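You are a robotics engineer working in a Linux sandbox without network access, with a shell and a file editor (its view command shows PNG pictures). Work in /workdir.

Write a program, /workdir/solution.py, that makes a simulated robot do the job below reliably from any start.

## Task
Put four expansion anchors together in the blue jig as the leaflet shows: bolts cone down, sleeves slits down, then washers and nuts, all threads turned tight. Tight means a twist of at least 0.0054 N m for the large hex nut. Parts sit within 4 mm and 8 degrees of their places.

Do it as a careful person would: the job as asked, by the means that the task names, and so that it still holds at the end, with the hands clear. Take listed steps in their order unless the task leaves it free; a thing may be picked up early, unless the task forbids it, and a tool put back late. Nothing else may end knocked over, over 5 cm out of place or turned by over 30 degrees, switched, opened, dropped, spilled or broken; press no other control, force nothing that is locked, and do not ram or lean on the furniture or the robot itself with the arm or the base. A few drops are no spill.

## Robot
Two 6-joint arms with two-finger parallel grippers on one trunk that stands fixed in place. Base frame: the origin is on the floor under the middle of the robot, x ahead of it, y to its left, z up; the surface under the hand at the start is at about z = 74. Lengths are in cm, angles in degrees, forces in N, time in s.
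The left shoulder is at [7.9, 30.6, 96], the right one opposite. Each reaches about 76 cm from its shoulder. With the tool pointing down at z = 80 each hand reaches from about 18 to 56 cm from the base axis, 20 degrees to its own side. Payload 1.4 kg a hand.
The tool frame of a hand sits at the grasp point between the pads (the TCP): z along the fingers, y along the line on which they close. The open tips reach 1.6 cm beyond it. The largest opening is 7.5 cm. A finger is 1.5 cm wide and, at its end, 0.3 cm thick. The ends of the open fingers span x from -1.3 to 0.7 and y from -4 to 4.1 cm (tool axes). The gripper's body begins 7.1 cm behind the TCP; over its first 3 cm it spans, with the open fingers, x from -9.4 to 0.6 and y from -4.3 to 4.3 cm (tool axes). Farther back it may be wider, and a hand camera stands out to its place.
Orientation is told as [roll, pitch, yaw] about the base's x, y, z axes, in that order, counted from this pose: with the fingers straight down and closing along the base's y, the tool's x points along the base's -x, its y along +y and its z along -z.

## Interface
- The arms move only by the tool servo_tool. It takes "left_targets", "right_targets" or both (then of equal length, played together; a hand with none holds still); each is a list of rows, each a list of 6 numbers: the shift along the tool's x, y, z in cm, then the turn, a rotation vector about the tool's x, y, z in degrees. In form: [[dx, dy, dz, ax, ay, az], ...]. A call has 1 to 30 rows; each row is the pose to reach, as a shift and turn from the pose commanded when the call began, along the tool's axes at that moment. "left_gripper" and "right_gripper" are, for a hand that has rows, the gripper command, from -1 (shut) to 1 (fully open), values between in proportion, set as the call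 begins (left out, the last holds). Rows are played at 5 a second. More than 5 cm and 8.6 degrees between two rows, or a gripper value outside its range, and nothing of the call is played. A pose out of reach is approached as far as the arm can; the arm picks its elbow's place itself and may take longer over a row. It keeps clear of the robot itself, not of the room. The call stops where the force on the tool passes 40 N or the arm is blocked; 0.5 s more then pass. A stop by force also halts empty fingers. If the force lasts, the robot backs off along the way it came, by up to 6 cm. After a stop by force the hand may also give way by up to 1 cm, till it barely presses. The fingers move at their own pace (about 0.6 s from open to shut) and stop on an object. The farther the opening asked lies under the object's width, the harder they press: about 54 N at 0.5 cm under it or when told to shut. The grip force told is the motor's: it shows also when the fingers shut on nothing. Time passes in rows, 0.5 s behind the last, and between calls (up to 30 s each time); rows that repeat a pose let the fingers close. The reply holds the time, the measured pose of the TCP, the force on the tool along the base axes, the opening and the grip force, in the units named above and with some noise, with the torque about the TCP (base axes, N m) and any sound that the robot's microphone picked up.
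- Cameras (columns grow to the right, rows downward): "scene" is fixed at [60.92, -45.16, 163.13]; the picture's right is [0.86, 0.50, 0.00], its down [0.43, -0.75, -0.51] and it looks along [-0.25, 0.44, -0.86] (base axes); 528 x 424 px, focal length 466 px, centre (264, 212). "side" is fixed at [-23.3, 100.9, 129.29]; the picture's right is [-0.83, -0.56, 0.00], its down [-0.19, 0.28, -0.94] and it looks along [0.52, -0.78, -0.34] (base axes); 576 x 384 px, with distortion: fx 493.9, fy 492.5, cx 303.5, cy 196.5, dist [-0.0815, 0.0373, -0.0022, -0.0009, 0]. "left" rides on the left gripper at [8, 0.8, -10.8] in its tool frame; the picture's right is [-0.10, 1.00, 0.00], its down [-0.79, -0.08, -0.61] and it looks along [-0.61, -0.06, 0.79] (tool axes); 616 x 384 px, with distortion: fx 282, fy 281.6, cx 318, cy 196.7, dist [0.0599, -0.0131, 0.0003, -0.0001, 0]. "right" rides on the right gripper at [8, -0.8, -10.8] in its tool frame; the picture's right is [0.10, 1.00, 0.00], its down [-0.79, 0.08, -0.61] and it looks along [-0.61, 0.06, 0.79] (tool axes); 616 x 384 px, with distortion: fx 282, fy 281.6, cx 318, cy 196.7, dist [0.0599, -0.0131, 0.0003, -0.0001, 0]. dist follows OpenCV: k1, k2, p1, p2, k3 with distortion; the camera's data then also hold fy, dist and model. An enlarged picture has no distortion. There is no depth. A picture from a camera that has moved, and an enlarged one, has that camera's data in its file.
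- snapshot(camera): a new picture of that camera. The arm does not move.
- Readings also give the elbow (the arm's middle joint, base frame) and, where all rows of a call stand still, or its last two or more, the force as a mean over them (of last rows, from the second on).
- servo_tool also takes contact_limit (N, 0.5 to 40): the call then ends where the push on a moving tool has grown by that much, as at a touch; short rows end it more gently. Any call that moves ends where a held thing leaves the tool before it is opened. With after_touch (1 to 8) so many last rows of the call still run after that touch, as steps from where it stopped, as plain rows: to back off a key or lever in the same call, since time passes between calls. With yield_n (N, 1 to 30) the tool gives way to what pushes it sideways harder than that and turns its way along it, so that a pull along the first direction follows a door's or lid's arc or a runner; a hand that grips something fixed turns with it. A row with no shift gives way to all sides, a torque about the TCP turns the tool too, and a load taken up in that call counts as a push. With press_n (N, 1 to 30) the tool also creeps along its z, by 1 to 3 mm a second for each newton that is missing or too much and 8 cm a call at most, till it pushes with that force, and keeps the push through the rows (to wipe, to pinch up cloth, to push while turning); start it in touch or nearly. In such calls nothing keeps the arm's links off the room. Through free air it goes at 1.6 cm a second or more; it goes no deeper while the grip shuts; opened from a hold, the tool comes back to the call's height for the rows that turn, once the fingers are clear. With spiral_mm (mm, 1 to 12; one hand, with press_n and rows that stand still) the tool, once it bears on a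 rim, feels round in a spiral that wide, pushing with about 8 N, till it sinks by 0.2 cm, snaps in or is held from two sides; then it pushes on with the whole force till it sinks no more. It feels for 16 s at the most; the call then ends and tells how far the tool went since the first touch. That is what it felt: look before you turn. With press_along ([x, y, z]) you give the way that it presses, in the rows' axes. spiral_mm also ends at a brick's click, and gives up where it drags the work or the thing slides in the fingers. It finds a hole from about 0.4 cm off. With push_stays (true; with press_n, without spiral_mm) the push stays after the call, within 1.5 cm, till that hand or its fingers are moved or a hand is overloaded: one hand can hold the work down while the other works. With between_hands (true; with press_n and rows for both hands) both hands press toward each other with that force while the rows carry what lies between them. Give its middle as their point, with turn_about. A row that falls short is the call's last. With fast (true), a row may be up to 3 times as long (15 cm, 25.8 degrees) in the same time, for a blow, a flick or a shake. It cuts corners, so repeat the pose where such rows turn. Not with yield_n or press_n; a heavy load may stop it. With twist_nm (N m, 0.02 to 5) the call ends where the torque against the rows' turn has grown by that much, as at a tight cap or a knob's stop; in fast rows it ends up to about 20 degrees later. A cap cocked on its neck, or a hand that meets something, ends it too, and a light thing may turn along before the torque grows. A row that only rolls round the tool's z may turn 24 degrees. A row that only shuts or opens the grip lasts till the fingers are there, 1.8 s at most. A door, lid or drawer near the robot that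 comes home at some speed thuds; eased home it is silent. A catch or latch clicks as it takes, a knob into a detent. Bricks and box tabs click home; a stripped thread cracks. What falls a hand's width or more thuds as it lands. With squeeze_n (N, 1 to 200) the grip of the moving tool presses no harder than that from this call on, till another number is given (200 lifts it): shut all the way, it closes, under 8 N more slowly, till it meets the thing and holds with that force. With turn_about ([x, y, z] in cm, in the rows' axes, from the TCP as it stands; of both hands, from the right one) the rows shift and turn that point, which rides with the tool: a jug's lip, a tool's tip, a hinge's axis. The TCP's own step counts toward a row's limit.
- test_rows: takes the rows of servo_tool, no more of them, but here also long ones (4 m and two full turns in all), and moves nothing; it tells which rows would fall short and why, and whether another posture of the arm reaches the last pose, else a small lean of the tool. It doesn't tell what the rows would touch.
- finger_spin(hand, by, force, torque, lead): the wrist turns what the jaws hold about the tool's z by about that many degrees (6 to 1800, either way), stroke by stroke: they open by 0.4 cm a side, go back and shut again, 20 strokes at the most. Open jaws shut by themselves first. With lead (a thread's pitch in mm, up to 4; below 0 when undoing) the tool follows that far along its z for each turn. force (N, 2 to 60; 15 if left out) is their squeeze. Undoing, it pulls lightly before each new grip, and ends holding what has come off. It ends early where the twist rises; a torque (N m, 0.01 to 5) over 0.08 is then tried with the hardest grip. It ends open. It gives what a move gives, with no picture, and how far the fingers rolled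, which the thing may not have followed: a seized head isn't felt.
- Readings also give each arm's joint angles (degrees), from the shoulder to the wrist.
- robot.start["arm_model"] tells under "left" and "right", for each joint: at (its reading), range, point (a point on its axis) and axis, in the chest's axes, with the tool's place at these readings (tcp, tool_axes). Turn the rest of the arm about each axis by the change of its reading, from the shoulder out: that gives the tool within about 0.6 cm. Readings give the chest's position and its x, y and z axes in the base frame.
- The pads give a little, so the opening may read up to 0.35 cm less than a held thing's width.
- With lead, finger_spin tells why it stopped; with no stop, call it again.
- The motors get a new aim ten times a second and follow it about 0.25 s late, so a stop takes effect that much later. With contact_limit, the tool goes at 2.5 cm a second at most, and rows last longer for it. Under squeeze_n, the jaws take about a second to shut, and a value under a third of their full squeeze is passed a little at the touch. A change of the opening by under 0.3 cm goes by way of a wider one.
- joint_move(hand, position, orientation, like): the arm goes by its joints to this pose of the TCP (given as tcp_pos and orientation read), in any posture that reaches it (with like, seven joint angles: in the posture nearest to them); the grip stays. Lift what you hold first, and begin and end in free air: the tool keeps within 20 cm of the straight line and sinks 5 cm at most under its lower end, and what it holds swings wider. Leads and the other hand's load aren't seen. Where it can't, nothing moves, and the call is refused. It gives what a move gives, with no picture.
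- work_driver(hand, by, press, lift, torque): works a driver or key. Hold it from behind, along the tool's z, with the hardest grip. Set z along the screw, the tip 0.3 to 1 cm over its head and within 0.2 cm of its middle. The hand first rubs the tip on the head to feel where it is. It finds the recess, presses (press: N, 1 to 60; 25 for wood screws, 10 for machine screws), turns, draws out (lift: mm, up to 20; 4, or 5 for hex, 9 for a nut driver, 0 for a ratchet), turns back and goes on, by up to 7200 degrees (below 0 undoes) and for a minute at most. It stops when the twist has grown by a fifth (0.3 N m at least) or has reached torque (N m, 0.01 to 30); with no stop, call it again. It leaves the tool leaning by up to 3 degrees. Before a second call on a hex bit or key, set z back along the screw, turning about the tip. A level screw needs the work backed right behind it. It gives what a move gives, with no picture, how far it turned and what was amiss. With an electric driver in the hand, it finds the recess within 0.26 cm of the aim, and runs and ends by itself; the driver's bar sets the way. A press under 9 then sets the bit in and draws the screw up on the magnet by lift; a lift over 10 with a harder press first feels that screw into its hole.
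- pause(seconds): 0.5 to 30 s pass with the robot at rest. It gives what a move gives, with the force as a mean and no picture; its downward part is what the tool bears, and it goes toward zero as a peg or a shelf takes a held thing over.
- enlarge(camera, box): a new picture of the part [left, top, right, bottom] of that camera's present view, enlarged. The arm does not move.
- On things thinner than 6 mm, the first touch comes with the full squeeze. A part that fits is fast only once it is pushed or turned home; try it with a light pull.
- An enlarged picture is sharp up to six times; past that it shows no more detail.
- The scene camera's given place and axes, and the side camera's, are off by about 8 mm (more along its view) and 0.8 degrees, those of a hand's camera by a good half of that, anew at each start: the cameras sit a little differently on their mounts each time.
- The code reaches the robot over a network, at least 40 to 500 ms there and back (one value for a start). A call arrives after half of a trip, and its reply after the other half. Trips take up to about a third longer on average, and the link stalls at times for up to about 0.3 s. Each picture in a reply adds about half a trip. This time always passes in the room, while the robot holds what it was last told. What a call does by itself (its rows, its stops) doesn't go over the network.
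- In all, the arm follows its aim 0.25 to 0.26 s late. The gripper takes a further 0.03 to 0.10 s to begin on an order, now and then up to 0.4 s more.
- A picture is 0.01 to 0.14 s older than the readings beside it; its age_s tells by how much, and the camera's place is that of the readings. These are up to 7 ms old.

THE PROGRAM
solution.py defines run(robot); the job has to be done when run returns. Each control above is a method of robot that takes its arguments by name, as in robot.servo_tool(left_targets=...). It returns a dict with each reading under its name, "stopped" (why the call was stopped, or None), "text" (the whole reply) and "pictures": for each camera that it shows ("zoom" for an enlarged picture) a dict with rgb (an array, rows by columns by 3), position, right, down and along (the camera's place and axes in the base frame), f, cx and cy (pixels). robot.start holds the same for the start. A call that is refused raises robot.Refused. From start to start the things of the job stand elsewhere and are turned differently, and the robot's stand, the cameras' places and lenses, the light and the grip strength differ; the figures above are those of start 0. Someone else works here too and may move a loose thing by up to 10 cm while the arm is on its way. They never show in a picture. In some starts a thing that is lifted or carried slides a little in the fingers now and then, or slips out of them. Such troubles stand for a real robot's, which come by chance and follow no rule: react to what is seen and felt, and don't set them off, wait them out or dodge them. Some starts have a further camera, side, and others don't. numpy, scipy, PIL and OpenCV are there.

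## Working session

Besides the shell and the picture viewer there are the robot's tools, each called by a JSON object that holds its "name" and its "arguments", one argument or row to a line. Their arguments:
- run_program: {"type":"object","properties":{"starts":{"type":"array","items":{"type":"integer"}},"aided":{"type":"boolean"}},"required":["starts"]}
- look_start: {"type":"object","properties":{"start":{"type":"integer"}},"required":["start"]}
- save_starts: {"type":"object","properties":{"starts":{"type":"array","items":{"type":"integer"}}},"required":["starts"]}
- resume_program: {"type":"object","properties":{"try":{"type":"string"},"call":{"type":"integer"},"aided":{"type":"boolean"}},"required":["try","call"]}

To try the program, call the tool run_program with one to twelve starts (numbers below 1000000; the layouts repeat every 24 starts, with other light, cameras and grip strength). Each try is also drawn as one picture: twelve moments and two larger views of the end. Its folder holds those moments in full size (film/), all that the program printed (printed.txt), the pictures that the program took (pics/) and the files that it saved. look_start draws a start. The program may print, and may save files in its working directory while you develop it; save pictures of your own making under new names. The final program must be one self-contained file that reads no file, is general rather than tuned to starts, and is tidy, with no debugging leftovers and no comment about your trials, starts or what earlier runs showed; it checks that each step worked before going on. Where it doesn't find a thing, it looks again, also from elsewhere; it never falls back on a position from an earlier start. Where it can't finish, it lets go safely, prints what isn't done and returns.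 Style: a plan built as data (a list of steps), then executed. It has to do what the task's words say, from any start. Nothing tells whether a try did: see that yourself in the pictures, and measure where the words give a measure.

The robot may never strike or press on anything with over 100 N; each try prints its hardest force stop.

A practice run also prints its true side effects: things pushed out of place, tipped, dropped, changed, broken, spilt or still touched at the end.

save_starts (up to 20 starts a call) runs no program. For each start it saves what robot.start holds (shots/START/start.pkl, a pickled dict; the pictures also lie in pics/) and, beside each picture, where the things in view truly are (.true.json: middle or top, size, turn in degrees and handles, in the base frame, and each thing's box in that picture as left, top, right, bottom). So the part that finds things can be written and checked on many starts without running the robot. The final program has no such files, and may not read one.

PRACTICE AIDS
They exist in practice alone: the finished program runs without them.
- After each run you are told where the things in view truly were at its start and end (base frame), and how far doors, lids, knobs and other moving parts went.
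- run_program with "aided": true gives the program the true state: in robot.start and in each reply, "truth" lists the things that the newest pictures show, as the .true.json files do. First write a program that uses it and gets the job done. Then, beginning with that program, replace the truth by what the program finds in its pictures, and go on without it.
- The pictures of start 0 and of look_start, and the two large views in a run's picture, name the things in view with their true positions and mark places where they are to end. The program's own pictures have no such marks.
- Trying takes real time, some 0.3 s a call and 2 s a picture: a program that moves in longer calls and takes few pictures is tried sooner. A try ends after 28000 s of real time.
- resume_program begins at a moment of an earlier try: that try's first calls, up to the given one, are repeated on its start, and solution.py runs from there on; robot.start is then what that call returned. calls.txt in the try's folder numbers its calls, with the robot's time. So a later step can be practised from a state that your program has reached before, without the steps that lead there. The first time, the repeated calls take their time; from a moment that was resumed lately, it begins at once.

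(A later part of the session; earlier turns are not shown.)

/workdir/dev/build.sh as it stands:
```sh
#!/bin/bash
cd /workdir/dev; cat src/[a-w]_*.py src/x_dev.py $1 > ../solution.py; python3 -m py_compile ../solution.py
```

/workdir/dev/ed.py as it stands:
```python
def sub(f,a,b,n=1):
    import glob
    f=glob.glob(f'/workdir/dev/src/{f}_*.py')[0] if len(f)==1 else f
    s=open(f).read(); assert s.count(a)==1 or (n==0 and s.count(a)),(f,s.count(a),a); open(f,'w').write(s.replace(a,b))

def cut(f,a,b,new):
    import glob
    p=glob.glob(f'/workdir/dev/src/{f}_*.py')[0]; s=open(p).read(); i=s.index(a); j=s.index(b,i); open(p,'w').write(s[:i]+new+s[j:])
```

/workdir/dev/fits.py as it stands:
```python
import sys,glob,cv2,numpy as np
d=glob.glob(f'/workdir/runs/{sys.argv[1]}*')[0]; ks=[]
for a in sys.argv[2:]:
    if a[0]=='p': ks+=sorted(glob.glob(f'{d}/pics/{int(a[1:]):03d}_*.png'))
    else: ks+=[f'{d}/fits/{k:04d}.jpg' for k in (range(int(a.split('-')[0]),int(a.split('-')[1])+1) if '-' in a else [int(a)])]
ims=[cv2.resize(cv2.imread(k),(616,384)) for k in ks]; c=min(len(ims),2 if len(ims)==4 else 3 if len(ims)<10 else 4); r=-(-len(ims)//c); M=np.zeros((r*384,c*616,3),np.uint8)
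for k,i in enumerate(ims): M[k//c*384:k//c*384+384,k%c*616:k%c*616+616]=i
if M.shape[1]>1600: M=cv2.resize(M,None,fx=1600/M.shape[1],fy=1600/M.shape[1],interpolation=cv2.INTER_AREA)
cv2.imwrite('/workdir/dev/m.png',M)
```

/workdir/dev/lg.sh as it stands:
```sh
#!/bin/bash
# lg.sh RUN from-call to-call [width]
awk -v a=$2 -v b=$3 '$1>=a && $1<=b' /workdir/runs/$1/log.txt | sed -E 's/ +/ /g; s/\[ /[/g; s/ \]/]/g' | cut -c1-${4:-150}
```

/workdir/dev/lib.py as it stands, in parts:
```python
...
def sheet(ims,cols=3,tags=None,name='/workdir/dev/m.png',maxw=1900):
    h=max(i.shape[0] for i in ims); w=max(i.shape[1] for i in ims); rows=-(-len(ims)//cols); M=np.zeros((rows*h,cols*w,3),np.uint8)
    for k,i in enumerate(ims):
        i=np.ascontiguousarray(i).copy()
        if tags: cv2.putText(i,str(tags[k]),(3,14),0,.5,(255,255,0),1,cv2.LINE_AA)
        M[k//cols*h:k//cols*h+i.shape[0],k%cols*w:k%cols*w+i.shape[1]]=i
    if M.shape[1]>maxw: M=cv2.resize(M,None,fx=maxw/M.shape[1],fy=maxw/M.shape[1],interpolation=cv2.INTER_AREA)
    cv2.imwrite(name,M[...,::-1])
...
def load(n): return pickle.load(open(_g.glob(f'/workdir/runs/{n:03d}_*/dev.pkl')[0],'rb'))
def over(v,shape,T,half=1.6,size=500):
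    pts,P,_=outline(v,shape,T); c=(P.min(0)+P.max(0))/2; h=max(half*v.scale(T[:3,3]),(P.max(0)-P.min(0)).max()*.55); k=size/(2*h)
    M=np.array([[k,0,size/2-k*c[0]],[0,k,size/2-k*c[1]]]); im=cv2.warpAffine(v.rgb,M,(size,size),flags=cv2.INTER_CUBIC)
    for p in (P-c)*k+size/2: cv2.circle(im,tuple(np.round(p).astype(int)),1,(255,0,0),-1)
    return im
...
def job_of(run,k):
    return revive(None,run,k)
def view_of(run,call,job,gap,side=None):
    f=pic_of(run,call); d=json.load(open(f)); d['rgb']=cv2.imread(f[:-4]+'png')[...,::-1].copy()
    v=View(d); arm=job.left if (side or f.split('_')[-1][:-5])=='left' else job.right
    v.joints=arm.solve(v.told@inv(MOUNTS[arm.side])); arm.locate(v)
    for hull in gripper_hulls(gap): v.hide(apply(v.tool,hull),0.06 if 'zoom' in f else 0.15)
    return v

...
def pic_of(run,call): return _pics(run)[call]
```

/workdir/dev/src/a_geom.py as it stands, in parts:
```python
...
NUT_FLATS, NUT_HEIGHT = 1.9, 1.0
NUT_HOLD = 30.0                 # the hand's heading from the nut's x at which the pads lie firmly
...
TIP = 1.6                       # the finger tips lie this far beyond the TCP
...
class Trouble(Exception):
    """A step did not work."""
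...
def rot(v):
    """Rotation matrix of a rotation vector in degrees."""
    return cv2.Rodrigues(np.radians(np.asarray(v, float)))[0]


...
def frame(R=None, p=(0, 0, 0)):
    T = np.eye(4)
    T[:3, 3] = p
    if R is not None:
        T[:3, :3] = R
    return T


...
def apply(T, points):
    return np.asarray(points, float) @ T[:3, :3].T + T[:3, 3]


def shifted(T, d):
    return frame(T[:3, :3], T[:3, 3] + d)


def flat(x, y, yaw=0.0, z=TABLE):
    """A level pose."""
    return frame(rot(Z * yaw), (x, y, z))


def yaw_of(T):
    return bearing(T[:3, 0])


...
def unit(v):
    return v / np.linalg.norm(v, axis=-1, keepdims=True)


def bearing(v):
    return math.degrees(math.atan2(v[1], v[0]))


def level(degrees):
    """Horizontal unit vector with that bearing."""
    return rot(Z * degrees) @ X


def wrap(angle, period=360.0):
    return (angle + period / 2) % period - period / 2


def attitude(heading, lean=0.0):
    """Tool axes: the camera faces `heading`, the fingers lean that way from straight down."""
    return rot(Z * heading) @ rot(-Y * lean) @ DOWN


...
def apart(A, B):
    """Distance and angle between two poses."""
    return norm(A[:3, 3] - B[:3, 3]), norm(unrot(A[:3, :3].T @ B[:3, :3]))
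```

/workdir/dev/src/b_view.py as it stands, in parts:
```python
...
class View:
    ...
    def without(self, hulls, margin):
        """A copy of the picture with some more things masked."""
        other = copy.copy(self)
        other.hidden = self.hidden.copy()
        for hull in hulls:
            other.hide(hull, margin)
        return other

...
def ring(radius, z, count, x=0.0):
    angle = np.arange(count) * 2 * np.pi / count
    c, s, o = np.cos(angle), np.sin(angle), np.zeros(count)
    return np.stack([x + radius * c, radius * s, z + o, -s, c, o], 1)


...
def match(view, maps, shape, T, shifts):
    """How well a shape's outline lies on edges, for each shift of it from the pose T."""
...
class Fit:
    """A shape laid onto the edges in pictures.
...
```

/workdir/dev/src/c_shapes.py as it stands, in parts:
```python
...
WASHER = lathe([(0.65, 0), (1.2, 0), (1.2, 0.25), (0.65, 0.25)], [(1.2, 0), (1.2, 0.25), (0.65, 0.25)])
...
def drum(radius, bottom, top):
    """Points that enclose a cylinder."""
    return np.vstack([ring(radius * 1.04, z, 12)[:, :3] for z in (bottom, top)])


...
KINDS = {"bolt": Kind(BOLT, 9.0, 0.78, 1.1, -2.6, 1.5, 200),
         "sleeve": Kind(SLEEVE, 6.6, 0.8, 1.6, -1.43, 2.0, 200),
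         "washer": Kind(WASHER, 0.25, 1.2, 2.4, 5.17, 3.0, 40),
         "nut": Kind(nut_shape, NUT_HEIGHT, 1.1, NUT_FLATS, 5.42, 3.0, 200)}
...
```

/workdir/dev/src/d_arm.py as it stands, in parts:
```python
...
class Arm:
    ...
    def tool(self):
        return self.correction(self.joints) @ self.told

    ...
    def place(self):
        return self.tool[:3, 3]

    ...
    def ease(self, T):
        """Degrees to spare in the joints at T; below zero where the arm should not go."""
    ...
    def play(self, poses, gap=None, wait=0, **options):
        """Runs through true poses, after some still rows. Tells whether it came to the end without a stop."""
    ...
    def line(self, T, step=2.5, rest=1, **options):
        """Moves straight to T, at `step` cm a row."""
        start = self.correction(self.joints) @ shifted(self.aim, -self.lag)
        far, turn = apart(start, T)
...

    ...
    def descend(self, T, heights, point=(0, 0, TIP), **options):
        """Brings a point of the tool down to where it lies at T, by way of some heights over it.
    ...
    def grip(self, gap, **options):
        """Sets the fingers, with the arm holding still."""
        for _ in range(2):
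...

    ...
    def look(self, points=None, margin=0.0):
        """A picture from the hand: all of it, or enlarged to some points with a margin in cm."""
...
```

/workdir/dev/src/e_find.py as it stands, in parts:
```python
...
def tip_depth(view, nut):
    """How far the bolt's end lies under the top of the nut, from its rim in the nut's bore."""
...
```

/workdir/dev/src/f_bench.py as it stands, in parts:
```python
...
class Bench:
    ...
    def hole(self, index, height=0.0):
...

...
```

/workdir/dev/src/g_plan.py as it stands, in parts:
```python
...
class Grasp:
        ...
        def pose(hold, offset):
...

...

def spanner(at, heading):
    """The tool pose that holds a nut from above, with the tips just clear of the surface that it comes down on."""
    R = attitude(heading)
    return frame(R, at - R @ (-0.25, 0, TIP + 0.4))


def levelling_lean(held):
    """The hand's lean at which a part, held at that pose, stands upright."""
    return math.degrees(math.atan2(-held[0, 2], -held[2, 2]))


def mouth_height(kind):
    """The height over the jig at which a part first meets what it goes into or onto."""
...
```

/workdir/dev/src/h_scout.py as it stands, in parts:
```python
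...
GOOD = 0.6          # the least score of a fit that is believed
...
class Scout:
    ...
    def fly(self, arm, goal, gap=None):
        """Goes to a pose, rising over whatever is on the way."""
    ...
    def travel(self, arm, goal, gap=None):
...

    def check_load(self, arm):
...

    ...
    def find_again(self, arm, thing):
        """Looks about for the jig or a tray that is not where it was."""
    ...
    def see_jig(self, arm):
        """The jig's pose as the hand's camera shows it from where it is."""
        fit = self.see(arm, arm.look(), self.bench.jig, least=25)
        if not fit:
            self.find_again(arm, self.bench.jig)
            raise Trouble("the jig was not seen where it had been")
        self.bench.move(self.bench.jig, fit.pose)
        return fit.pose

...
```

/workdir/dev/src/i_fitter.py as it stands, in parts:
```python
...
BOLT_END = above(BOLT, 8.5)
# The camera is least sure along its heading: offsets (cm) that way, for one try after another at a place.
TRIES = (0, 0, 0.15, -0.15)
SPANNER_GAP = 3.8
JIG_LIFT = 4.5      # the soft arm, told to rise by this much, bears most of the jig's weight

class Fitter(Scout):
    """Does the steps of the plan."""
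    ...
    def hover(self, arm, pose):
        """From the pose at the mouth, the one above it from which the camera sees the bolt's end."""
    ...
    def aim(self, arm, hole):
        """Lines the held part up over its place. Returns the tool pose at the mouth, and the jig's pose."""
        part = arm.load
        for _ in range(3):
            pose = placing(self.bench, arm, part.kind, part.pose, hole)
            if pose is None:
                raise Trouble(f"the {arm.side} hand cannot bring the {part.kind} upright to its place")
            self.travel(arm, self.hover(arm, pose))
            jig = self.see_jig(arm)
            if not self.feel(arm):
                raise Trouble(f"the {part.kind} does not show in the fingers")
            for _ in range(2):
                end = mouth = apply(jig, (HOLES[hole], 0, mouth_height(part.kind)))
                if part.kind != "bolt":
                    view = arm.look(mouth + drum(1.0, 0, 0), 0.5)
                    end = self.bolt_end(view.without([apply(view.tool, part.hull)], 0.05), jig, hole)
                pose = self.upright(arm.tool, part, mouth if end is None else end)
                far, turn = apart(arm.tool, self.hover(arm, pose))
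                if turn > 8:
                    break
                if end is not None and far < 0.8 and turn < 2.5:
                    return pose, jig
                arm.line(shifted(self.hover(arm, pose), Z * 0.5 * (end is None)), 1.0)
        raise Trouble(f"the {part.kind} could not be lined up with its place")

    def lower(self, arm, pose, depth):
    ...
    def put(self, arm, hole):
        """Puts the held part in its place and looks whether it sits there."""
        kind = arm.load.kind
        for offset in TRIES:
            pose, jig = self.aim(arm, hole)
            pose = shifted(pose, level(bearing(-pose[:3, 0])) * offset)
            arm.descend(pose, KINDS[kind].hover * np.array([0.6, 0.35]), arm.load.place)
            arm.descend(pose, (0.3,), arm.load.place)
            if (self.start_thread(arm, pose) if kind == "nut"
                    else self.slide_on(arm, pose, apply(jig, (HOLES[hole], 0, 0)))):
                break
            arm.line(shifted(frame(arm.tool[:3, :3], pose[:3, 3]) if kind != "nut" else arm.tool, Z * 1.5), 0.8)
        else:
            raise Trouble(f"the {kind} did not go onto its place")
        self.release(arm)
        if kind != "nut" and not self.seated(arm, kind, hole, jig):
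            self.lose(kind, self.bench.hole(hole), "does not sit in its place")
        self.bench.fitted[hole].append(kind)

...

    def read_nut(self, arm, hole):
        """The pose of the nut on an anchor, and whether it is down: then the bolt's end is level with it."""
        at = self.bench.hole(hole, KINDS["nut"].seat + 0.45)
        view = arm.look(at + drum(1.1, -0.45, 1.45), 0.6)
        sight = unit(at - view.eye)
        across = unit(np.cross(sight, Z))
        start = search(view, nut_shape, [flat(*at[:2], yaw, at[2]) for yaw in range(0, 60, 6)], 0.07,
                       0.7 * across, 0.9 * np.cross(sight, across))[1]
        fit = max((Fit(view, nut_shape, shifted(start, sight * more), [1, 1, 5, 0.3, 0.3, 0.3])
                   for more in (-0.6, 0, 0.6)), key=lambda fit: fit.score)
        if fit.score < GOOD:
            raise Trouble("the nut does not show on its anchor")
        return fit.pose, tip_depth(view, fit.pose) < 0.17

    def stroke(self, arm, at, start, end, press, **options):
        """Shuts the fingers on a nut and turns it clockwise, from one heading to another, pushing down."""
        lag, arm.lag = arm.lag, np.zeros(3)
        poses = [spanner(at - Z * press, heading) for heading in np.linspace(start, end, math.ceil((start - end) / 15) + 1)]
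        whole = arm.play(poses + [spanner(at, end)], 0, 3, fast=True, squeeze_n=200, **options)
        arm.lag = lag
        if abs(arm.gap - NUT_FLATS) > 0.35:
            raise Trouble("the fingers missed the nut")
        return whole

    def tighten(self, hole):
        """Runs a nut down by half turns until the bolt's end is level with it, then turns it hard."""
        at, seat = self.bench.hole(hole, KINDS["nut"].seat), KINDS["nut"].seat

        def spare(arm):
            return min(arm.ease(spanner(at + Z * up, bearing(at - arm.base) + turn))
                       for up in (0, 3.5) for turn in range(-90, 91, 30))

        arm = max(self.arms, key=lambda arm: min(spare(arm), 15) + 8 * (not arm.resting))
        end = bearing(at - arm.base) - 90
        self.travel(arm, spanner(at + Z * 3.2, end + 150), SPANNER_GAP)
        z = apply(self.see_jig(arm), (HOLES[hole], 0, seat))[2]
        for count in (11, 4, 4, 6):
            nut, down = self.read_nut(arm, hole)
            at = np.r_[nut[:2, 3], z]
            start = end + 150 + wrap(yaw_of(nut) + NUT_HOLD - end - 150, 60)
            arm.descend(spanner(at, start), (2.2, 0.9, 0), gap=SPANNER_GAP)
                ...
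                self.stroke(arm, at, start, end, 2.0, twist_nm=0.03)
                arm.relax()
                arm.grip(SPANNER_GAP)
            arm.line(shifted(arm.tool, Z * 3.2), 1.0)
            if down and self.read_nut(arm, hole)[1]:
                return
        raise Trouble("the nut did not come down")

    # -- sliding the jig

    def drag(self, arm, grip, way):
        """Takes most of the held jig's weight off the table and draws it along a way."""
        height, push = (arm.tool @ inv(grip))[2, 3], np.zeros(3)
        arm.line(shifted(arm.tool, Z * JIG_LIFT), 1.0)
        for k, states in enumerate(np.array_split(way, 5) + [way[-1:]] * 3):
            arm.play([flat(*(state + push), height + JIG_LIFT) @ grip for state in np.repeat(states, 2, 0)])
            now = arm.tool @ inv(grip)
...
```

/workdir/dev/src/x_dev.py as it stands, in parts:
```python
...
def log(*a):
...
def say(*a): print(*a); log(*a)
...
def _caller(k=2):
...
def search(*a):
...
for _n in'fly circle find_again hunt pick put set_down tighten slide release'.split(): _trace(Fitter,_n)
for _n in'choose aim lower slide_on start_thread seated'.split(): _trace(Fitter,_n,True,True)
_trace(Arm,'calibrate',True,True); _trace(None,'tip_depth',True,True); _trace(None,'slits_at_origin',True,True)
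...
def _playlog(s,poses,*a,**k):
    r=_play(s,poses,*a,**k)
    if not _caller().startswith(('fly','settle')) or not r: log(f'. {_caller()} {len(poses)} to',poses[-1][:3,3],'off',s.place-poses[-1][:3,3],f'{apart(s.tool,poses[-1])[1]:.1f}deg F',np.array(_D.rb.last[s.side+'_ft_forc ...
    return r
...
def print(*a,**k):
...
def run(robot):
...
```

```bash
cd /workdir; python3 dev/fits.py 022_start28 132 134 135 138 139 148 149 126 127; bash dev/lg.sh 022_start28 0 125 130 | grep -v "descend\|fly\|refit\|drag"
```

```text
 0 0s ===== step 0 ('survey',) real 0 cpu 1
 2 0s fit#1 find_fingers<survey 0.97 n134 at [-0.14 0.08 0.66] yaw 0 tilt 0.2 s0.59
 2 0s fit#2 find_fingers<survey 0.98 n233 at [-0.14 0.08 0.68] yaw 0 tilt 0.2 s0.59
 4 0s fit#3 find_fingers<survey 1.00 n134 at [-0.09 0.26 0.] yaw -0 tilt 0.1 s0.68
 4 0s fit#4 find_fingers<survey 1.00 n228 at [-0.09 0.26 0.01] yaw -0 tilt 0.2 s0.68
 9 13s fit#5 spot_jig<survey 0.93 n203 at [37.2 17.02 75.91] yaw -31 tilt 1.2 s0.68
 15 24s circle left jig@[37.2 17.02 77.4] 5
 26 53s calibrate -> (([35.9 17.97 77.4]h147l-0), [2.08 1.33 1.6 1.21 1.05])
 26 53s circle left bolt tray@[41.5 41. 74.] 3
 32 78s calibrate -> (([36.25 18.02 77.4]h146l-0, [41.41 40.88 74.]h175l-0, [41.02 -18.48 74.]h180l-0), [1.69 1.69 2.31 1.32 0.51 
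 32 78s circle right sleeve tray@[41.02 -18.48 74.] 5
 43 108s calibrate -> (([41.02 -18.48 74.]h180l-0), [0.52 2.16 2.09 1. 1.02])
 43 108s circle right jig@[36.25 18.02 77.4] 2
 47 117s calibrate -> (([41.08 -18.02 74.]h-180l-0, [36.25 18.02 77.4]h146l-0), [0.65 2.31 1.84 1.29 1.18 0.94 1.7])
 47 117s hunt nut (42, -3)
 49 124s scan 0.57[51.5 -2.75] 0.15[50.75 -8.75] 0.13[47.5 -6.5]
 50 124s fit#31 examine<spot 0.94 n132 at [51.55 -2.86 73.92] yaw 21 tilt 0.1 s0.62
 51 124s fit#32 examine<spot 0.16 n138 at [50.04 -8.59 74.41] yaw 13 tilt 0.0 s0.19
 52 124s fit#33 examine<spot 0.13 n138 at [47.48 -6.84 74.] yaw 0 tilt 0.0 s0.12
 54 128s scan 0.66[26.5 0.75] 0.57[46.75 3.] 0.22[10. 22.5]
 55 128s fit#34 examine<spot 0.92 n138 at [26.41 0.68 74.02] yaw -14 tilt 0.2 s0.62
 56 128s fit#35 examine<spot 0.84 n138 at [46.79 2.96 74.] yaw 6 tilt 0.2 s0.56
 57 128s fit#36 examine<spot 0.06 n138 at [9.96 22.26 73.99] yaw 29 tilt 0.0 s0.05
 59 134s scan 0.18[72. -5.5] 0.17[55.25 -5.5] 0.17[59.25 -5.5]
 60 134s fit#37 examine<spot 0.17 n138 at [71.62 -5.26 73.98] yaw 1 tilt 0.0 s0.17
 61 134s fit#38 examine<spot 0.28 n138 at [54.9 -5.75 74.] yaw 2 tilt 0.0 s0.15
 62 134s fit#39 examine<spot 0.16 n138 at [58.84 -5.45 74.] yaw 6 tilt 0.0 s0.14
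 64 139s scan 0.16[65.75 -41.25] 0.16[67.5 -47.] 0.16[50.25 -27.75]
 65 139s fit#40 examine<spot 0.07 n138 at [65.42 -41.21 73.98] yaw -0 tilt 0.0 s0.09
 66 139s fit#41 examine<spot 0.05 n138 at [67.57 -47.08 74.01] yaw 1 tilt 0.0 s0.10
 67 139s fit#42 examine<spot 0.19 n132 at [49.83 -27.55 74.4] yaw -8 tilt 0.0 s0.16
 69 144s scan 0.20[50.75 -27.25] 0.16[14.75 -8.25] 0.15[41.25 -6.]
 70 144s fit#43 examine<spot 0.27 n131 at [50.14 -26.95 74.39] yaw -10 tilt 0.0 s0.23
 71 144s fit#44 examine<spot 0.07 n120 at [14.91 -8.35 73.98] yaw 30 tilt 0.0 s0.05
 72 144s fit#45 examine<spot 0.12 n138 at [41.39 -6.37 74.] yaw 20 tilt 0.0 s0.12
 74 150s scan 0.59[52.5 -24.75] 0.19[67.75 -6.5] 0.19[60. -6.5]
 75 150s fit#46 examine<spot 0.91 n138 at [52.48 -24.85 73.78] yaw 23 tilt 0.1 s0.61
 75 150s ===== step 1 ('fetch_jig',) real 250 cpu 36
 75 150s slide function
 75 150s pick nut@[26.41 0.68 74.52]
 75 150s choose -> grasp(left [26.1 0.59 75.82]h16l-0 gap 3.5 cost 0.2)
 78 162s fit#47 examine<find_part 0.83 n138 at [26.41 0.03 74.1] yaw -14 tilt 0.1 s0.55
 78 162s choose -> grasp(left [26.1 -0.06 75.9]h16l-0 gap 3.5 cost 0.3)
 81 166s fit#48 examine<pick 0.88 n138 at [26.39 -0. 74.07] yaw -15 tilt 0.2 s0.50
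 85 172s grip 0.0 -> 1.79 at [26.12 -0.06 75.88] lag [-0.1 0.09 -0.2]
 86 173s . line<pick 4 to [26.08 -0.09 78.87] off [-0.2 0.29 -0.51] 0.3deg F [-0.1 0.9 0.5] g1.79 
 86 173s set_down left ((36.25, 18.02, 0.83, -0.55), (35.39, 17.14, 0.79, -0.61), (34.53, 16.26, 0.75, -0.66), (33.67, 15.38, 0.70
 88 176s fit#49 held_fit<feel 0.94 n97 at [42.58 -2.05 77.24] yaw -41 tilt 0.6 s0.38
 88 176s felt True shift [0.01 0. -0.04] turn [0.1 0.77 0.05] at [-0.31 0. 1.79]
 89 178s . line<set_down 4 to [42.19 -1.94 76.6] off [0.08 -0.02 0.24] 0.3deg F [0.3 0.1 -0.7] g1.79 
 90 180s . line<set_down 4 to [42.19 -1.94 75.55] off [0.04 -0.03 0.26] 0.3deg F [-2.2 0.3 0.4] g1.79 
 91 181s . line<relax 2 to [42.23 -1.97 75.82] off [0.02 -0.01 0.05] 0.2deg F [-0.6 -0.1 -0.2] g1.79 
 91 181s release left
 92 182s grip 3.3 -> 3.28 at [42.24 -1.99 75.87] lag [0. 0. 0.]
 93 184s . line<release 4 to [42.24 -1.99 79.19] off [-0.11 0.04 -0.38] 0.4deg F [0.2 -1. 0.1] g3.28 
 94 184s fit#50 examine<set_down 0.73 n138 at [42.49 -2.12 73.84] yaw -41 tilt 0.1 s0.47
 97 190s . line<slide 4 to [35.85 18.32 80.75] off [0.09 -0.23 0.16] 0.5deg F [0.4 -0.5 0.2] g7.47 
 101 197s grip 0.0 -> 5.00 at [35.81 18.4 76.69] lag [-0.08 0.11 -0.15]
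 110 220s grip 7.5 -> 7.49 at [25.82 -1.4 76.81] lag [-0.08 0.11 -0.15]
 111 222s . line<slide 8 to [25.82 -1.4 85.81] off [-0.07 0.18 -0.37] 0.3deg F [-0.1 0.4 -0.5] g7.49 
 112 222s circle left jig@[25.77 -2.19 77.4] 2
 116 229s calibrate -> (([36.21 17.94 77.4]h147l-0, [41.46 40.71 74.]h176l-0, [41.04 -18.61 74.]h-180l-0, [25.74 -2. 77.4]h-88l-0)
 116 229s circle right jig@[25.74 -2. 77.4] 3
 123 252s calibrate -> (([40.97 -18.57 74.]h180l-0, [36.18 17.46 77.4]h146l-0, [25.74 -2. 77.4]h-88l-0), [0.68 2.37 1.75 1.96 1.39
 123 252s ===== step 2 ('fit', 'bolt', 0) real 420 cpu 54
 123 252s pick bolt@[48.04 40.22 76.05] 0
 123 252s choose -> grasp(left [47.97 39.25 76.48]h86l40 gap 2.7 cost 0.4)
```

View /workdir/dev/m.png

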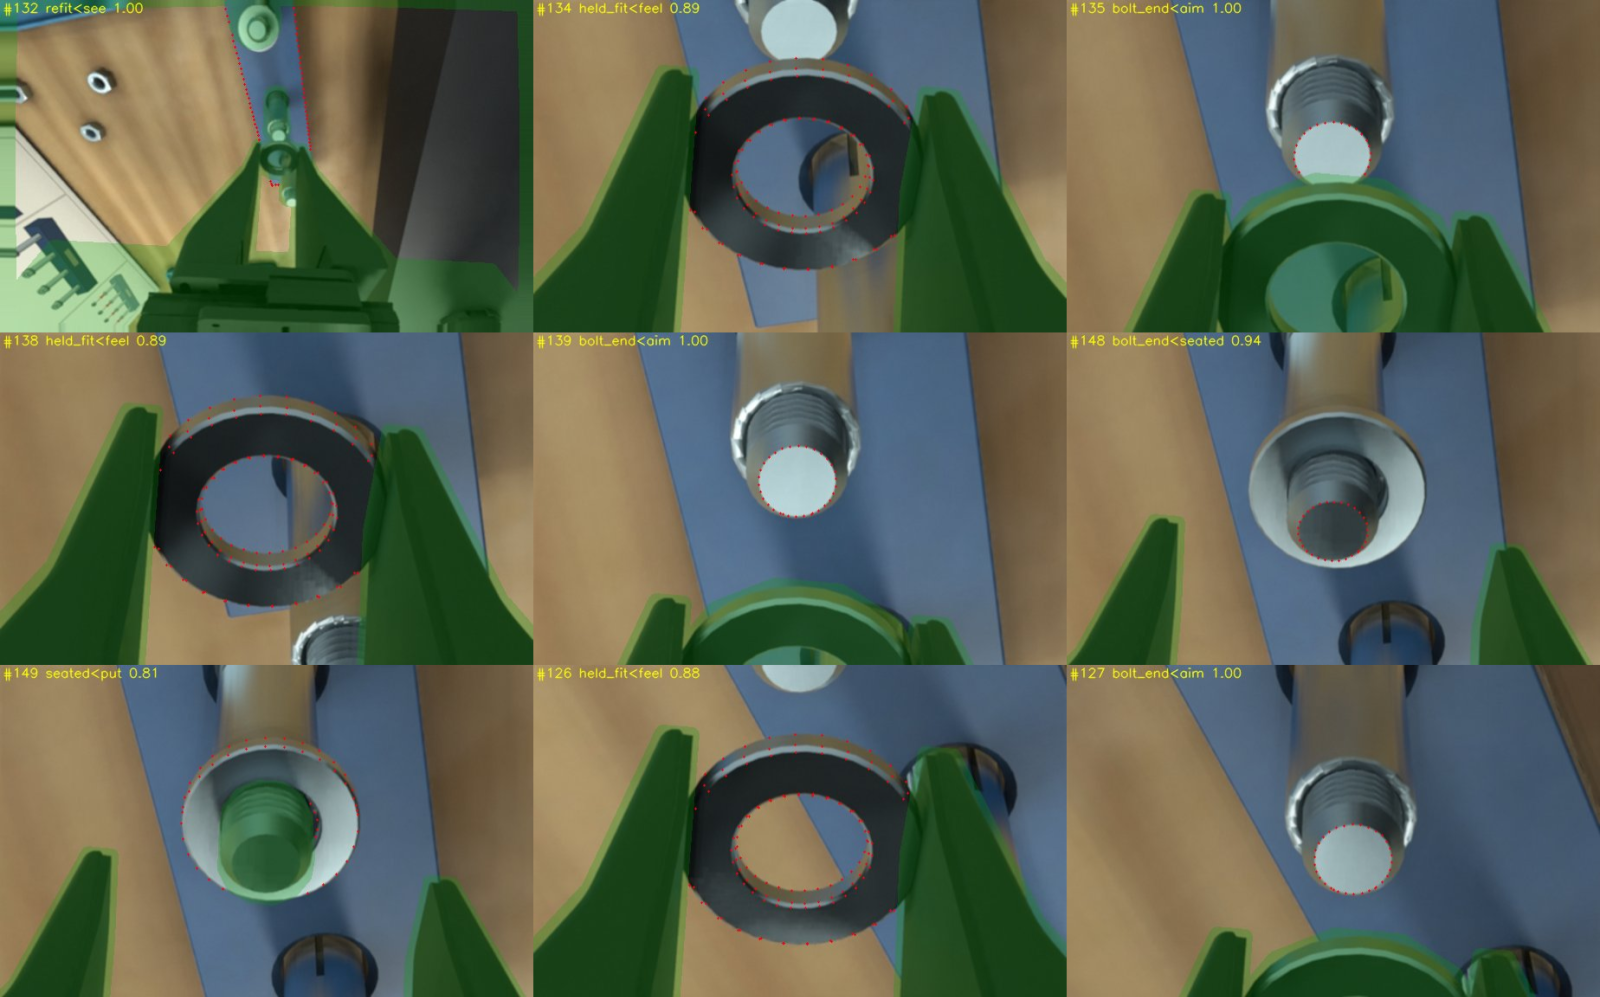

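```bash
cd /workdir; cat > /tmp/a.py <<'E'
exec(open('/workdir/dev/lib.py').read())
import re
ims=[];tags=[]
for run in('022_start27','022_start28'):
    job=job_of(run,23); seen=set()
    for l in open(f'/workdir/runs/{run}/log.txt'):
        m=re.match(r'\s*(\d+).*read_nut<(\w+) .* at \[(.*)\] yaw (\S+)',l)
        if not m or m[1] in seen: continue
        seen.add(m[1]); call=int(m[1]); p=np.array(m[3].split(),float)
        f=pic_of(run,call); d=json.load(open(f))
        best=None
        for side in('left','right'):
            try: v=view_of(run,call,job,3.8 if m[2]=='tighten' else .4,side)
            except Exception as e: continue
            ft=Fit(v,nut_shape,flat(*p[:2],float(m[4]),p[2]),[1,1,5,.3,.3,.3])
            if best is None or ft.score>best[0].score: best=ft,v
        ft,v=best; nut=ft.pose
        hexa=apply(nut,[np.r_[level(a)[:2]*1.1,z] for a in range(0,360,60) for z in(0,1)])
        w=v.without([hexa],0.02)
        shape=lambda eye: np.vstack([ring(1.2,0,40),ring(1.2,.25,40)]) if 0 else WASHER(eye)
        T0=flat(*nut[:2,3],0,nut[2,3]-0.36)
        s,T=search(w,WASHER,[T0],0.03,0.15*X,0.15*Y)
        g=Fit(w,WASHER,T,[.3,.3,0,.05,.05,.05])
        print(run[-2:],call,m[2],f'nut {ft.score:.2f} z {nut[2,3]:.2f} search {s:.2f} fit {g.score:.2f} n{g.count}',g.place-T0[:3,3])
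        if nut[2,3]<83.3: ims.append(over(w,WASHER,g.pose,1.7,300)); tags.append(f'{call} {g.score:.2f} n{g.count}')
sheet(ims,6,tags)
E
python3 /tmp/a.py
```

```text
27 392 tighten nut 0.87 z 83.70 search 0.16 fit 0.60 n35 [0.   0.15 0.  ]
27 419 tighten nut 0.96 z 82.89 search 0.36 fit 0.88 n33 [-0.01 -0.02  0.01]
27 429 tighten nut 0.93 z 82.92 search 0.10 fit 0.14 n36 [-0.03  0.09  0.  ]
27 468 tighten nut 0.94 z 83.70 search 0.19 fit 0.35 n26 [ 0.05 -0.14  0.  ]
27 495 tighten nut 0.91 z 82.94 search 0.34 fit 0.82 n34 [-0.02 -0.03  0.01]
27 505 tighten nut 0.93 z 82.94 search 0.32 fit 0.83 n29 [-0.01  0.    0.  ]
27 535 tighten nut 0.91 z 83.73 search 0.20 fit 0.54 n35 [-0.17 -0.03 -0.01]
27 562 tighten nut 0.88 z 82.92 search 0.30 fit 0.76 n34 [-0.    0.09  0.  ]
27 572 tighten nut 0.85 z 82.91 search 0.30 fit 0.74 n35 [0.1  0.12 0.01]
27 599 tighten nut 0.88 z 83.72 search 0.15 fit 0.31 n36 [0.12 0.02 0.01]
27 626 tighten nut 0.90 z 82.95 search 0.30 fit 0.71 n34 [-0.01  0.09 -0.  ]
27 636 tighten nut 0.91 z 82.92 search 0.29 fit 0.68 n34 [-0.05 -0.   -0.01]
27 658 inspect nut 0.93 z 82.92 search 0.11 fit 0.14 n36 [ 0.07 -0.06  0.01]
27 661 inspect nut 0.89 z 82.92 search 0.31 fit 0.65 n34 [ 0.09 -0.1  -0.  ]
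27 664 inspect nut 0.84 z 82.95 search 0.29 fit 0.59 n34 [0.11 0.06 0.01]
27 667 inspect nut 0.84 z 82.98 search 0.32 fit 0.76 n33 [-0.03 -0.05 -0.  ]
28 445 tighten nut 0.89 z 83.68 search 0.21 fit 0.46 n35 [ 0.08 -0.17 -0.01]
28 472 tighten nut 0.93 z 82.89 search 0.35 fit 0.85 n34 [-0.01 -0.02  0.01]
28 482 tighten nut 0.94 z 82.89 search 0.34 fit 0.88 n33 [ 0.03  0.03 -0.  ]
28 529 tighten nut 0.89 z 83.75 search 0.18 fit 0.51 n35 [ 0.12 -0.19 -0.02]
28 556 tighten nut 0.94 z 82.93 search 0.35 fit 0.82 n34 [ 0.02 -0.    0.  ]
28 566 tighten nut 0.92 z 82.93 search 0.35 fit 0.88 n33 [-0.04 -0.    0.  ]
28 593 tighten nut 0.96 z 83.75 search 0.20 fit 0.51 n35 [ 0.17 -0.14 -0.  ]
28 620 tighten nut 0.93 z 82.92 search 0.37 fit 0.82 n34 [-0.    0.03  0.  ]
28 630 tighten nut 0.95 z 82.96 search 0.34 fit 0.94 n33 [-0.01  0.03  0.  ]
28 660 tighten nut 0.92 z 83.86 search 0.17 fit 0.47 n34 [-0.17  0.04 -0.01]
28 687 tighten nut 0.95 z 83.06 search 0.30 fit 0.76 n33 [0.04 0.11 0.01]
28 697 tighten nut 0.95 z 83.06 search 0.31 fit 0.74 n34 [-0.04  0.1   0.02]
28 717 inspect nut 0.78 z 82.79 search 0.32 fit 0.81 n31 [0.13 0.01 0.01]
28 720 inspect nut 0.80 z 82.92 search 0.34 fit 0.69 n36 [ 0.09 -0.04  0.  ]
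28 723 inspect nut 0.81 z 83.03 search 0.29 fit 0.77 n30 [0.13 0.01 0.01]
28 726 inspect nut 0.82 z 83.12 search 0.30 fit 0.91 n34 [ 0.01 -0.02  0.  ]
```

View /workdir/dev/m.png

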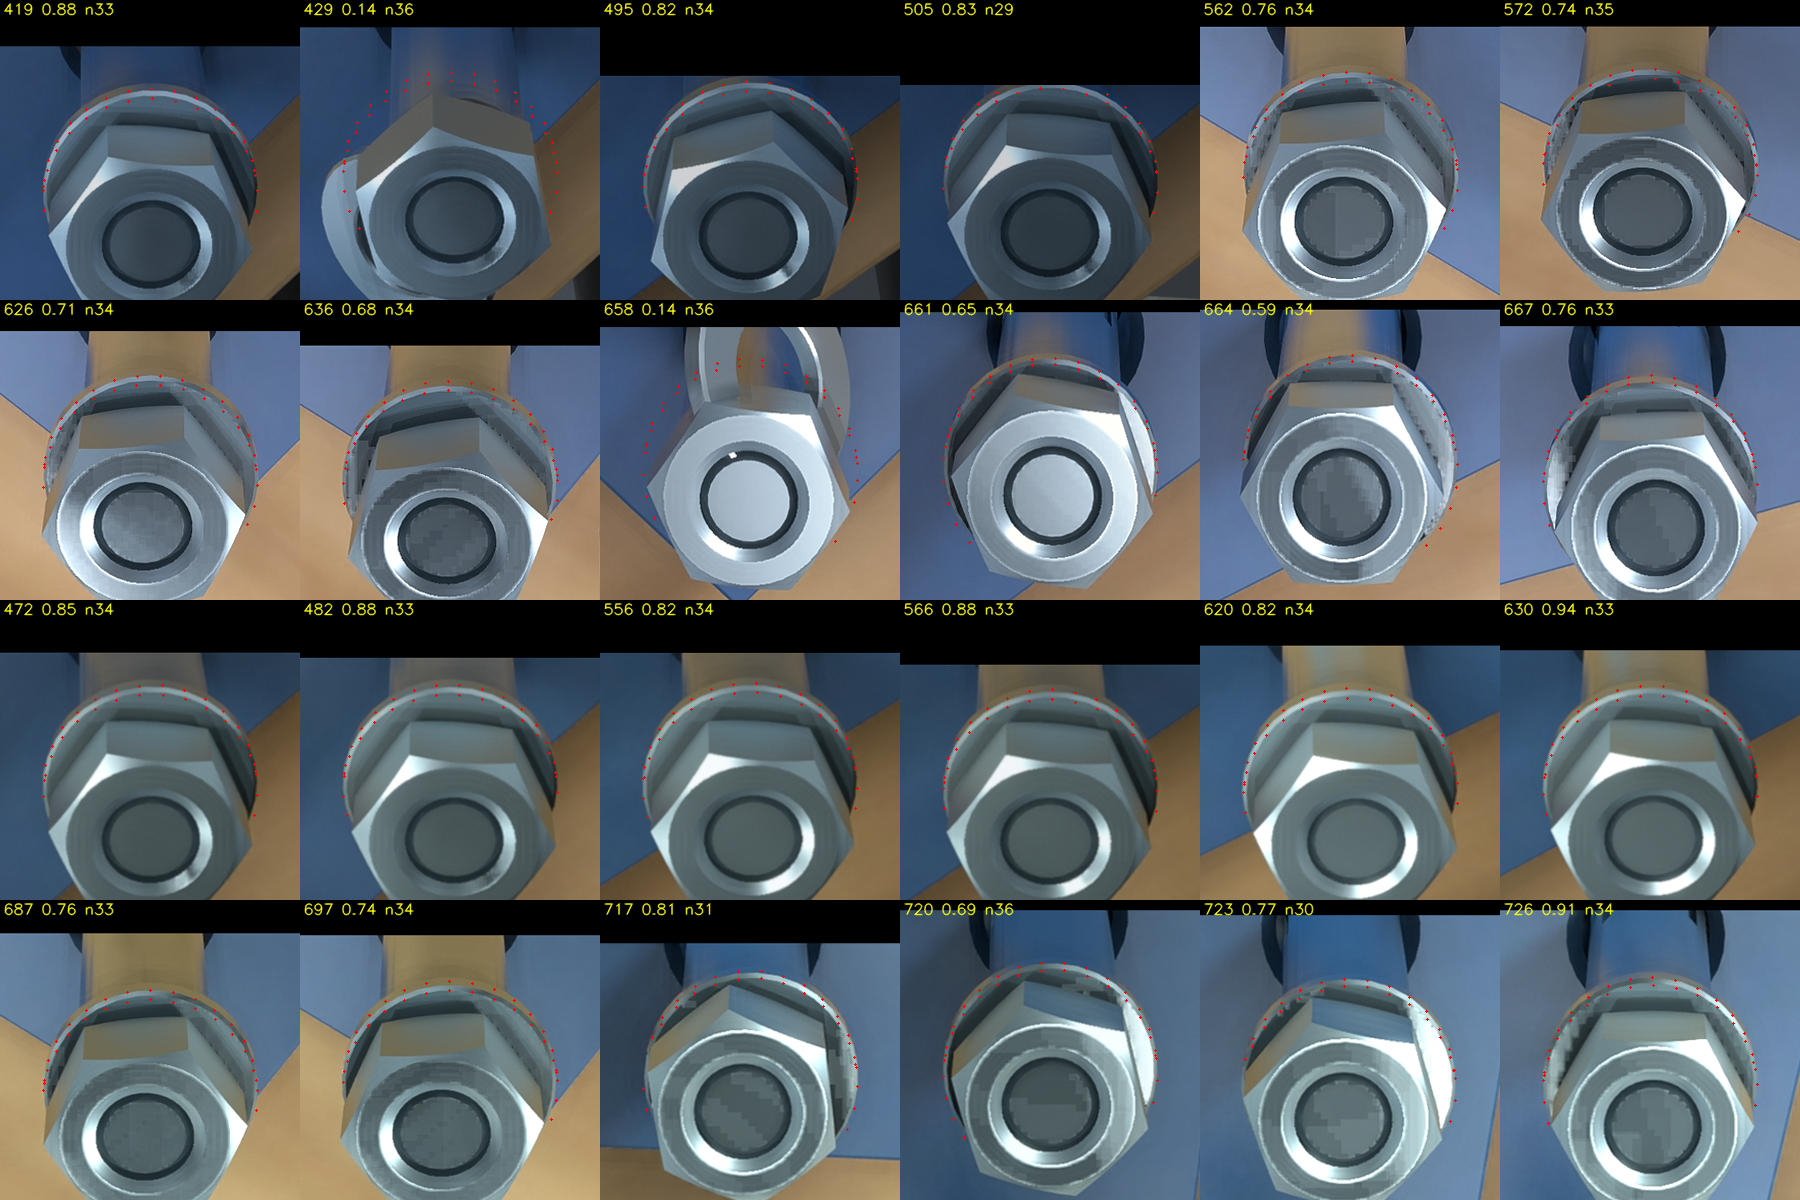

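```bash
cd /workdir/dev; cat > /tmp/e.py <<'E'
exec(open('/workdir/dev/ed.py').read())
cut('i','    def read_nut(','    # -- sliding the jig','''    def read_nut(self, arm, hole):
        """The pose of the nut on an anchor, and whether it is down: then the bolt's end is level with it."""
        at = self.bench.hole(hole, KINDS["nut"].seat + 0.45)
        view = arm.look(at + drum(1.2, -0.7, 1.45), 0.6)
        sight = unit(at - view.eye)
        across = unit(np.cross(sight, Z))
        start = search(view, nut_shape, [flat(*at[:2], yaw, at[2]) for yaw in range(0, 60, 6)], 0.07,
                       0.7 * across, 0.9 * np.cross(sight, across))[1]
        fit = max((Fit(view, nut_shape, shifted(start, sight * more), [1, 1, 5, 0.3, 0.3, 0.3])
                   for more in (-0.6, 0, 0.6)), key=lambda fit: fit.score)
        if fit.score < GOOD:
            raise Trouble("the nut does not show on its anchor")
        down = tip_depth(view, fit.pose) < 0.17
        if down and not washer_under(view, fit.pose):
            raise Trouble("the washer does not show under the nut")
        return fit.pose, down

    def spin(self, arm, at, start, end):
        """Gives a nut a clockwise stroke between two headings, and swings the open fingers back by half a turn."""
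        arm.lag = np.zeros(3)
        arm.play(arc(at - Z * 0.5, start, end, 15) + [spanner(at, end)], 0, 3, fast=True, squeeze_n=200)
        if abs(arm.gap - NUT_FLATS) > 0.35:
            raise Trouble("the fingers missed the nut")
        arm.play(arc(at, end, end + 180, 15)[1:] + [spanner(at, end + 180)], SPANNER_GAP, 3, fast=True)

    def wrench(self, arm, at, start):
        """Turns a nut while pushing its anchor into the jig. Tells whether it stood against the twist."""
        poses = arc(at - Z * WRENCH_PUSH, start, start - 150, 6)
        arm.grip(0)
        arm.line(poses[0], 0.6, rest=2)
        firm = not arm.play(poses[1:11], twist_nm=TIGHT)
        arm.play(poses[10:] + [spanner(at, start - 150)] * 2)
        arm.grip(SPANNER_GAP)
        return firm

    def tighten(self, hole):
        """Runs a nut down by half turns until the bolt's end is level with it, then turns it hard."""
        seat = self.bench.hole(hole, KINDS["nut"].seat)

        def spare(arm):
            return min(arm.ease(spanner(seat + Z * up, bearing(seat - arm.base) + turn))
                       for up in (0.6, 3.6) for turn in range(-90, 91, 30))

        arm = max(self.arms, key=lambda arm: min(spare(arm), 15) + 8 * (not arm.resting))
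        end, firm = bearing(seat - arm.base) - 90, False
        self.travel(arm, spanner(seat + Z * 3.6, end + 150), SPANNER_GAP)
        self.see_jig(arm)
        for count in (11, 4, 4, 4, 4, 4):
            nut, down = self.read_nut(arm, hole)
            if down and firm:
                return
            # The tips stay well over the washer, which they would squeeze out of its place.
            at = np.r_[nut[:2, 3], nut[2, 3] + 0.5 if down else max(nut[2, 3] - 0.25, seat[2] + 0.55)]
            start = end + 150 + wrap(yaw_of(nut) + NUT_HOLD - end - 150, 60)
            arm.descend(spanner(at, start), (2.0, 0.8, 0), gap=SPANNER_GAP)
            for _ in range(1 if down else count):
                self.spin(arm, at, start, end)
                start = end + 180
            firm = down and self.wrench(arm, at, start)
            arm.line(shifted(arm.tool, Z * 3.0), 1.0)
        raise Trouble("the nut did not come tight")

''')
sub('i','''# The camera is least sure along its heading: offsets (cm) that way, for one try after another at a place.
TRIES = (0, 0, 0.15, -0.15)
SPANNER_GAP = 3.8
''','''# Offsets (cm) along the camera's heading and across it, for one try after another at a place.
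TRIES = ((0, 0), (-0.16, 0), (0.16, 0), (0, 0.15), (0, -0.15), (-0.3, 0), (0.3, 0))
SPANNER_GAP = 3.8
WRENCH_PUSH = 2.5   # the soft arm, told to go this much deeper, keeps the anchor from spinning in the jig
TIGHT = 0.02        # N m, the least twist at which the arm can be told to stop
''')
sub('i','''pose = shifted(pose, level(bearing(-pose[:3, 0])) * offset)''','''pose = shifted(pose, rot(Z * bearing(-pose[:3, 0])) @ (*offset, 0))''')
cut('g','def spanner(','def levelling_lean','''def spanner(at, heading):
    """The tool pose that holds a nut from above, with the finger tips on either side of a point on its axis."""
    R = attitude(heading)
    return frame(R, at - R @ (-0.25, 0, TIP))


def arc(at, start, end, step):
    """Such poses from one heading to another, at most `step` degrees apart."""
    return [spanner(at, heading) for heading in np.linspace(start, end, math.ceil(abs(end - start) / step - 0.01) + 1)]


''')
s=open('/workdir/dev/src/e_find.py').read().rstrip('\n')+'''


def washer_under(view, nut):
    """Whether a washer shows all round the foot of a nut."""
    view = view.without([apply(nut, [1.1 * level(turn) + Z * z for turn in range(0, 360, 60) for z in (0, 1)])], 0.02)
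    start = search(view, WASHER, [flat(*nut[:2, 3], 0, nut[2, 3] - 0.36)], 0.03, 0.15 * X, 0.15 * Y)[1]
    return Fit(view, WASHER, start, [0.3, 0.3, 0, 0.05, 0.05, 0.05]).score > 0.4

'''
open('/workdir/dev/src/e_find.py','w').write(s)
sub('h','least=25)','least=15)')
sub('i','''                arm.line(shifted(self.hover(arm, pose), Z * 0.5 * (end is None)), 1.0)
''','''                arm.line(shifted(self.hover(arm, pose), Z * 0.5 * (end is None)), 1.0)
        self.find_again(arm, self.bench.jig)
''')
sub('x',"'choose aim lower slide_on start_thread seated'","'choose aim lower slide_on start_thread seated wrench'")
sub('x',"""if 'fast' in k else ''""","""if 'fast' in k or 'wrench' in _caller() else ''""")
E
python3 /tmp/e.py
cat > exp9.py <<'E'
ATTEMPTS=5
PLAN=[("survey",),("fetch_jig",),("fit","bolt",1),("fit","sleeve",1),("fit","washer",1),("fit","nut",1),("tighten",1)]
_rng=None; _dropped=set()
_put0=Fitter.put
def _put(s,arm,hole):
    global _rng
    _rng=_rng or np.random.default_rng(int(abs(s.robot.start['left_tcp_pos'][0])*1000))
    k=arm.load.kind
    if k not in _dropped:
        _dropped.add(k)
        to=s.bench.hole(hole); share=_rng.choice([0,0.15,0.5]); d=(to-arm.place)*(1,1,0)*share
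        s.fly(arm,shifted(arm.tool,d+Z*_rng.uniform(1,7)))
        say('DROP',k,'at',apply(arm.tool,arm.load.middle)); arm.grip(KINDS[k].width+1); arm.grip(0); s.check_load(arm)
    return _put0(s,arm,hole)
Fitter.put=_put
_spin0=Fitter.spin; _probed=[]
def _spin(s,arm,at,start,end):
    if len(_probed)==2:
        poses=arc(at-Z*WRENCH_PUSH,start,start-60,6); arm.grip(0); arm.line(poses[0],.6,rest=2)
        r=arm.play(poses[1:],twist_nm=TIGHT); say('PROBE on a free nut: stopped',not r,'turned',round(wrap(start-bearing(-arm.tool[:3,0]))))
        arm.play(poses[-1:]+[spanner(at,start-60)]*2); start-=60
    _probed.append(1); return _spin0(s,arm,at,start,end)
Fitter.spin=_spin
E
bash build.sh exp9.py
```

```text
(no output)
```

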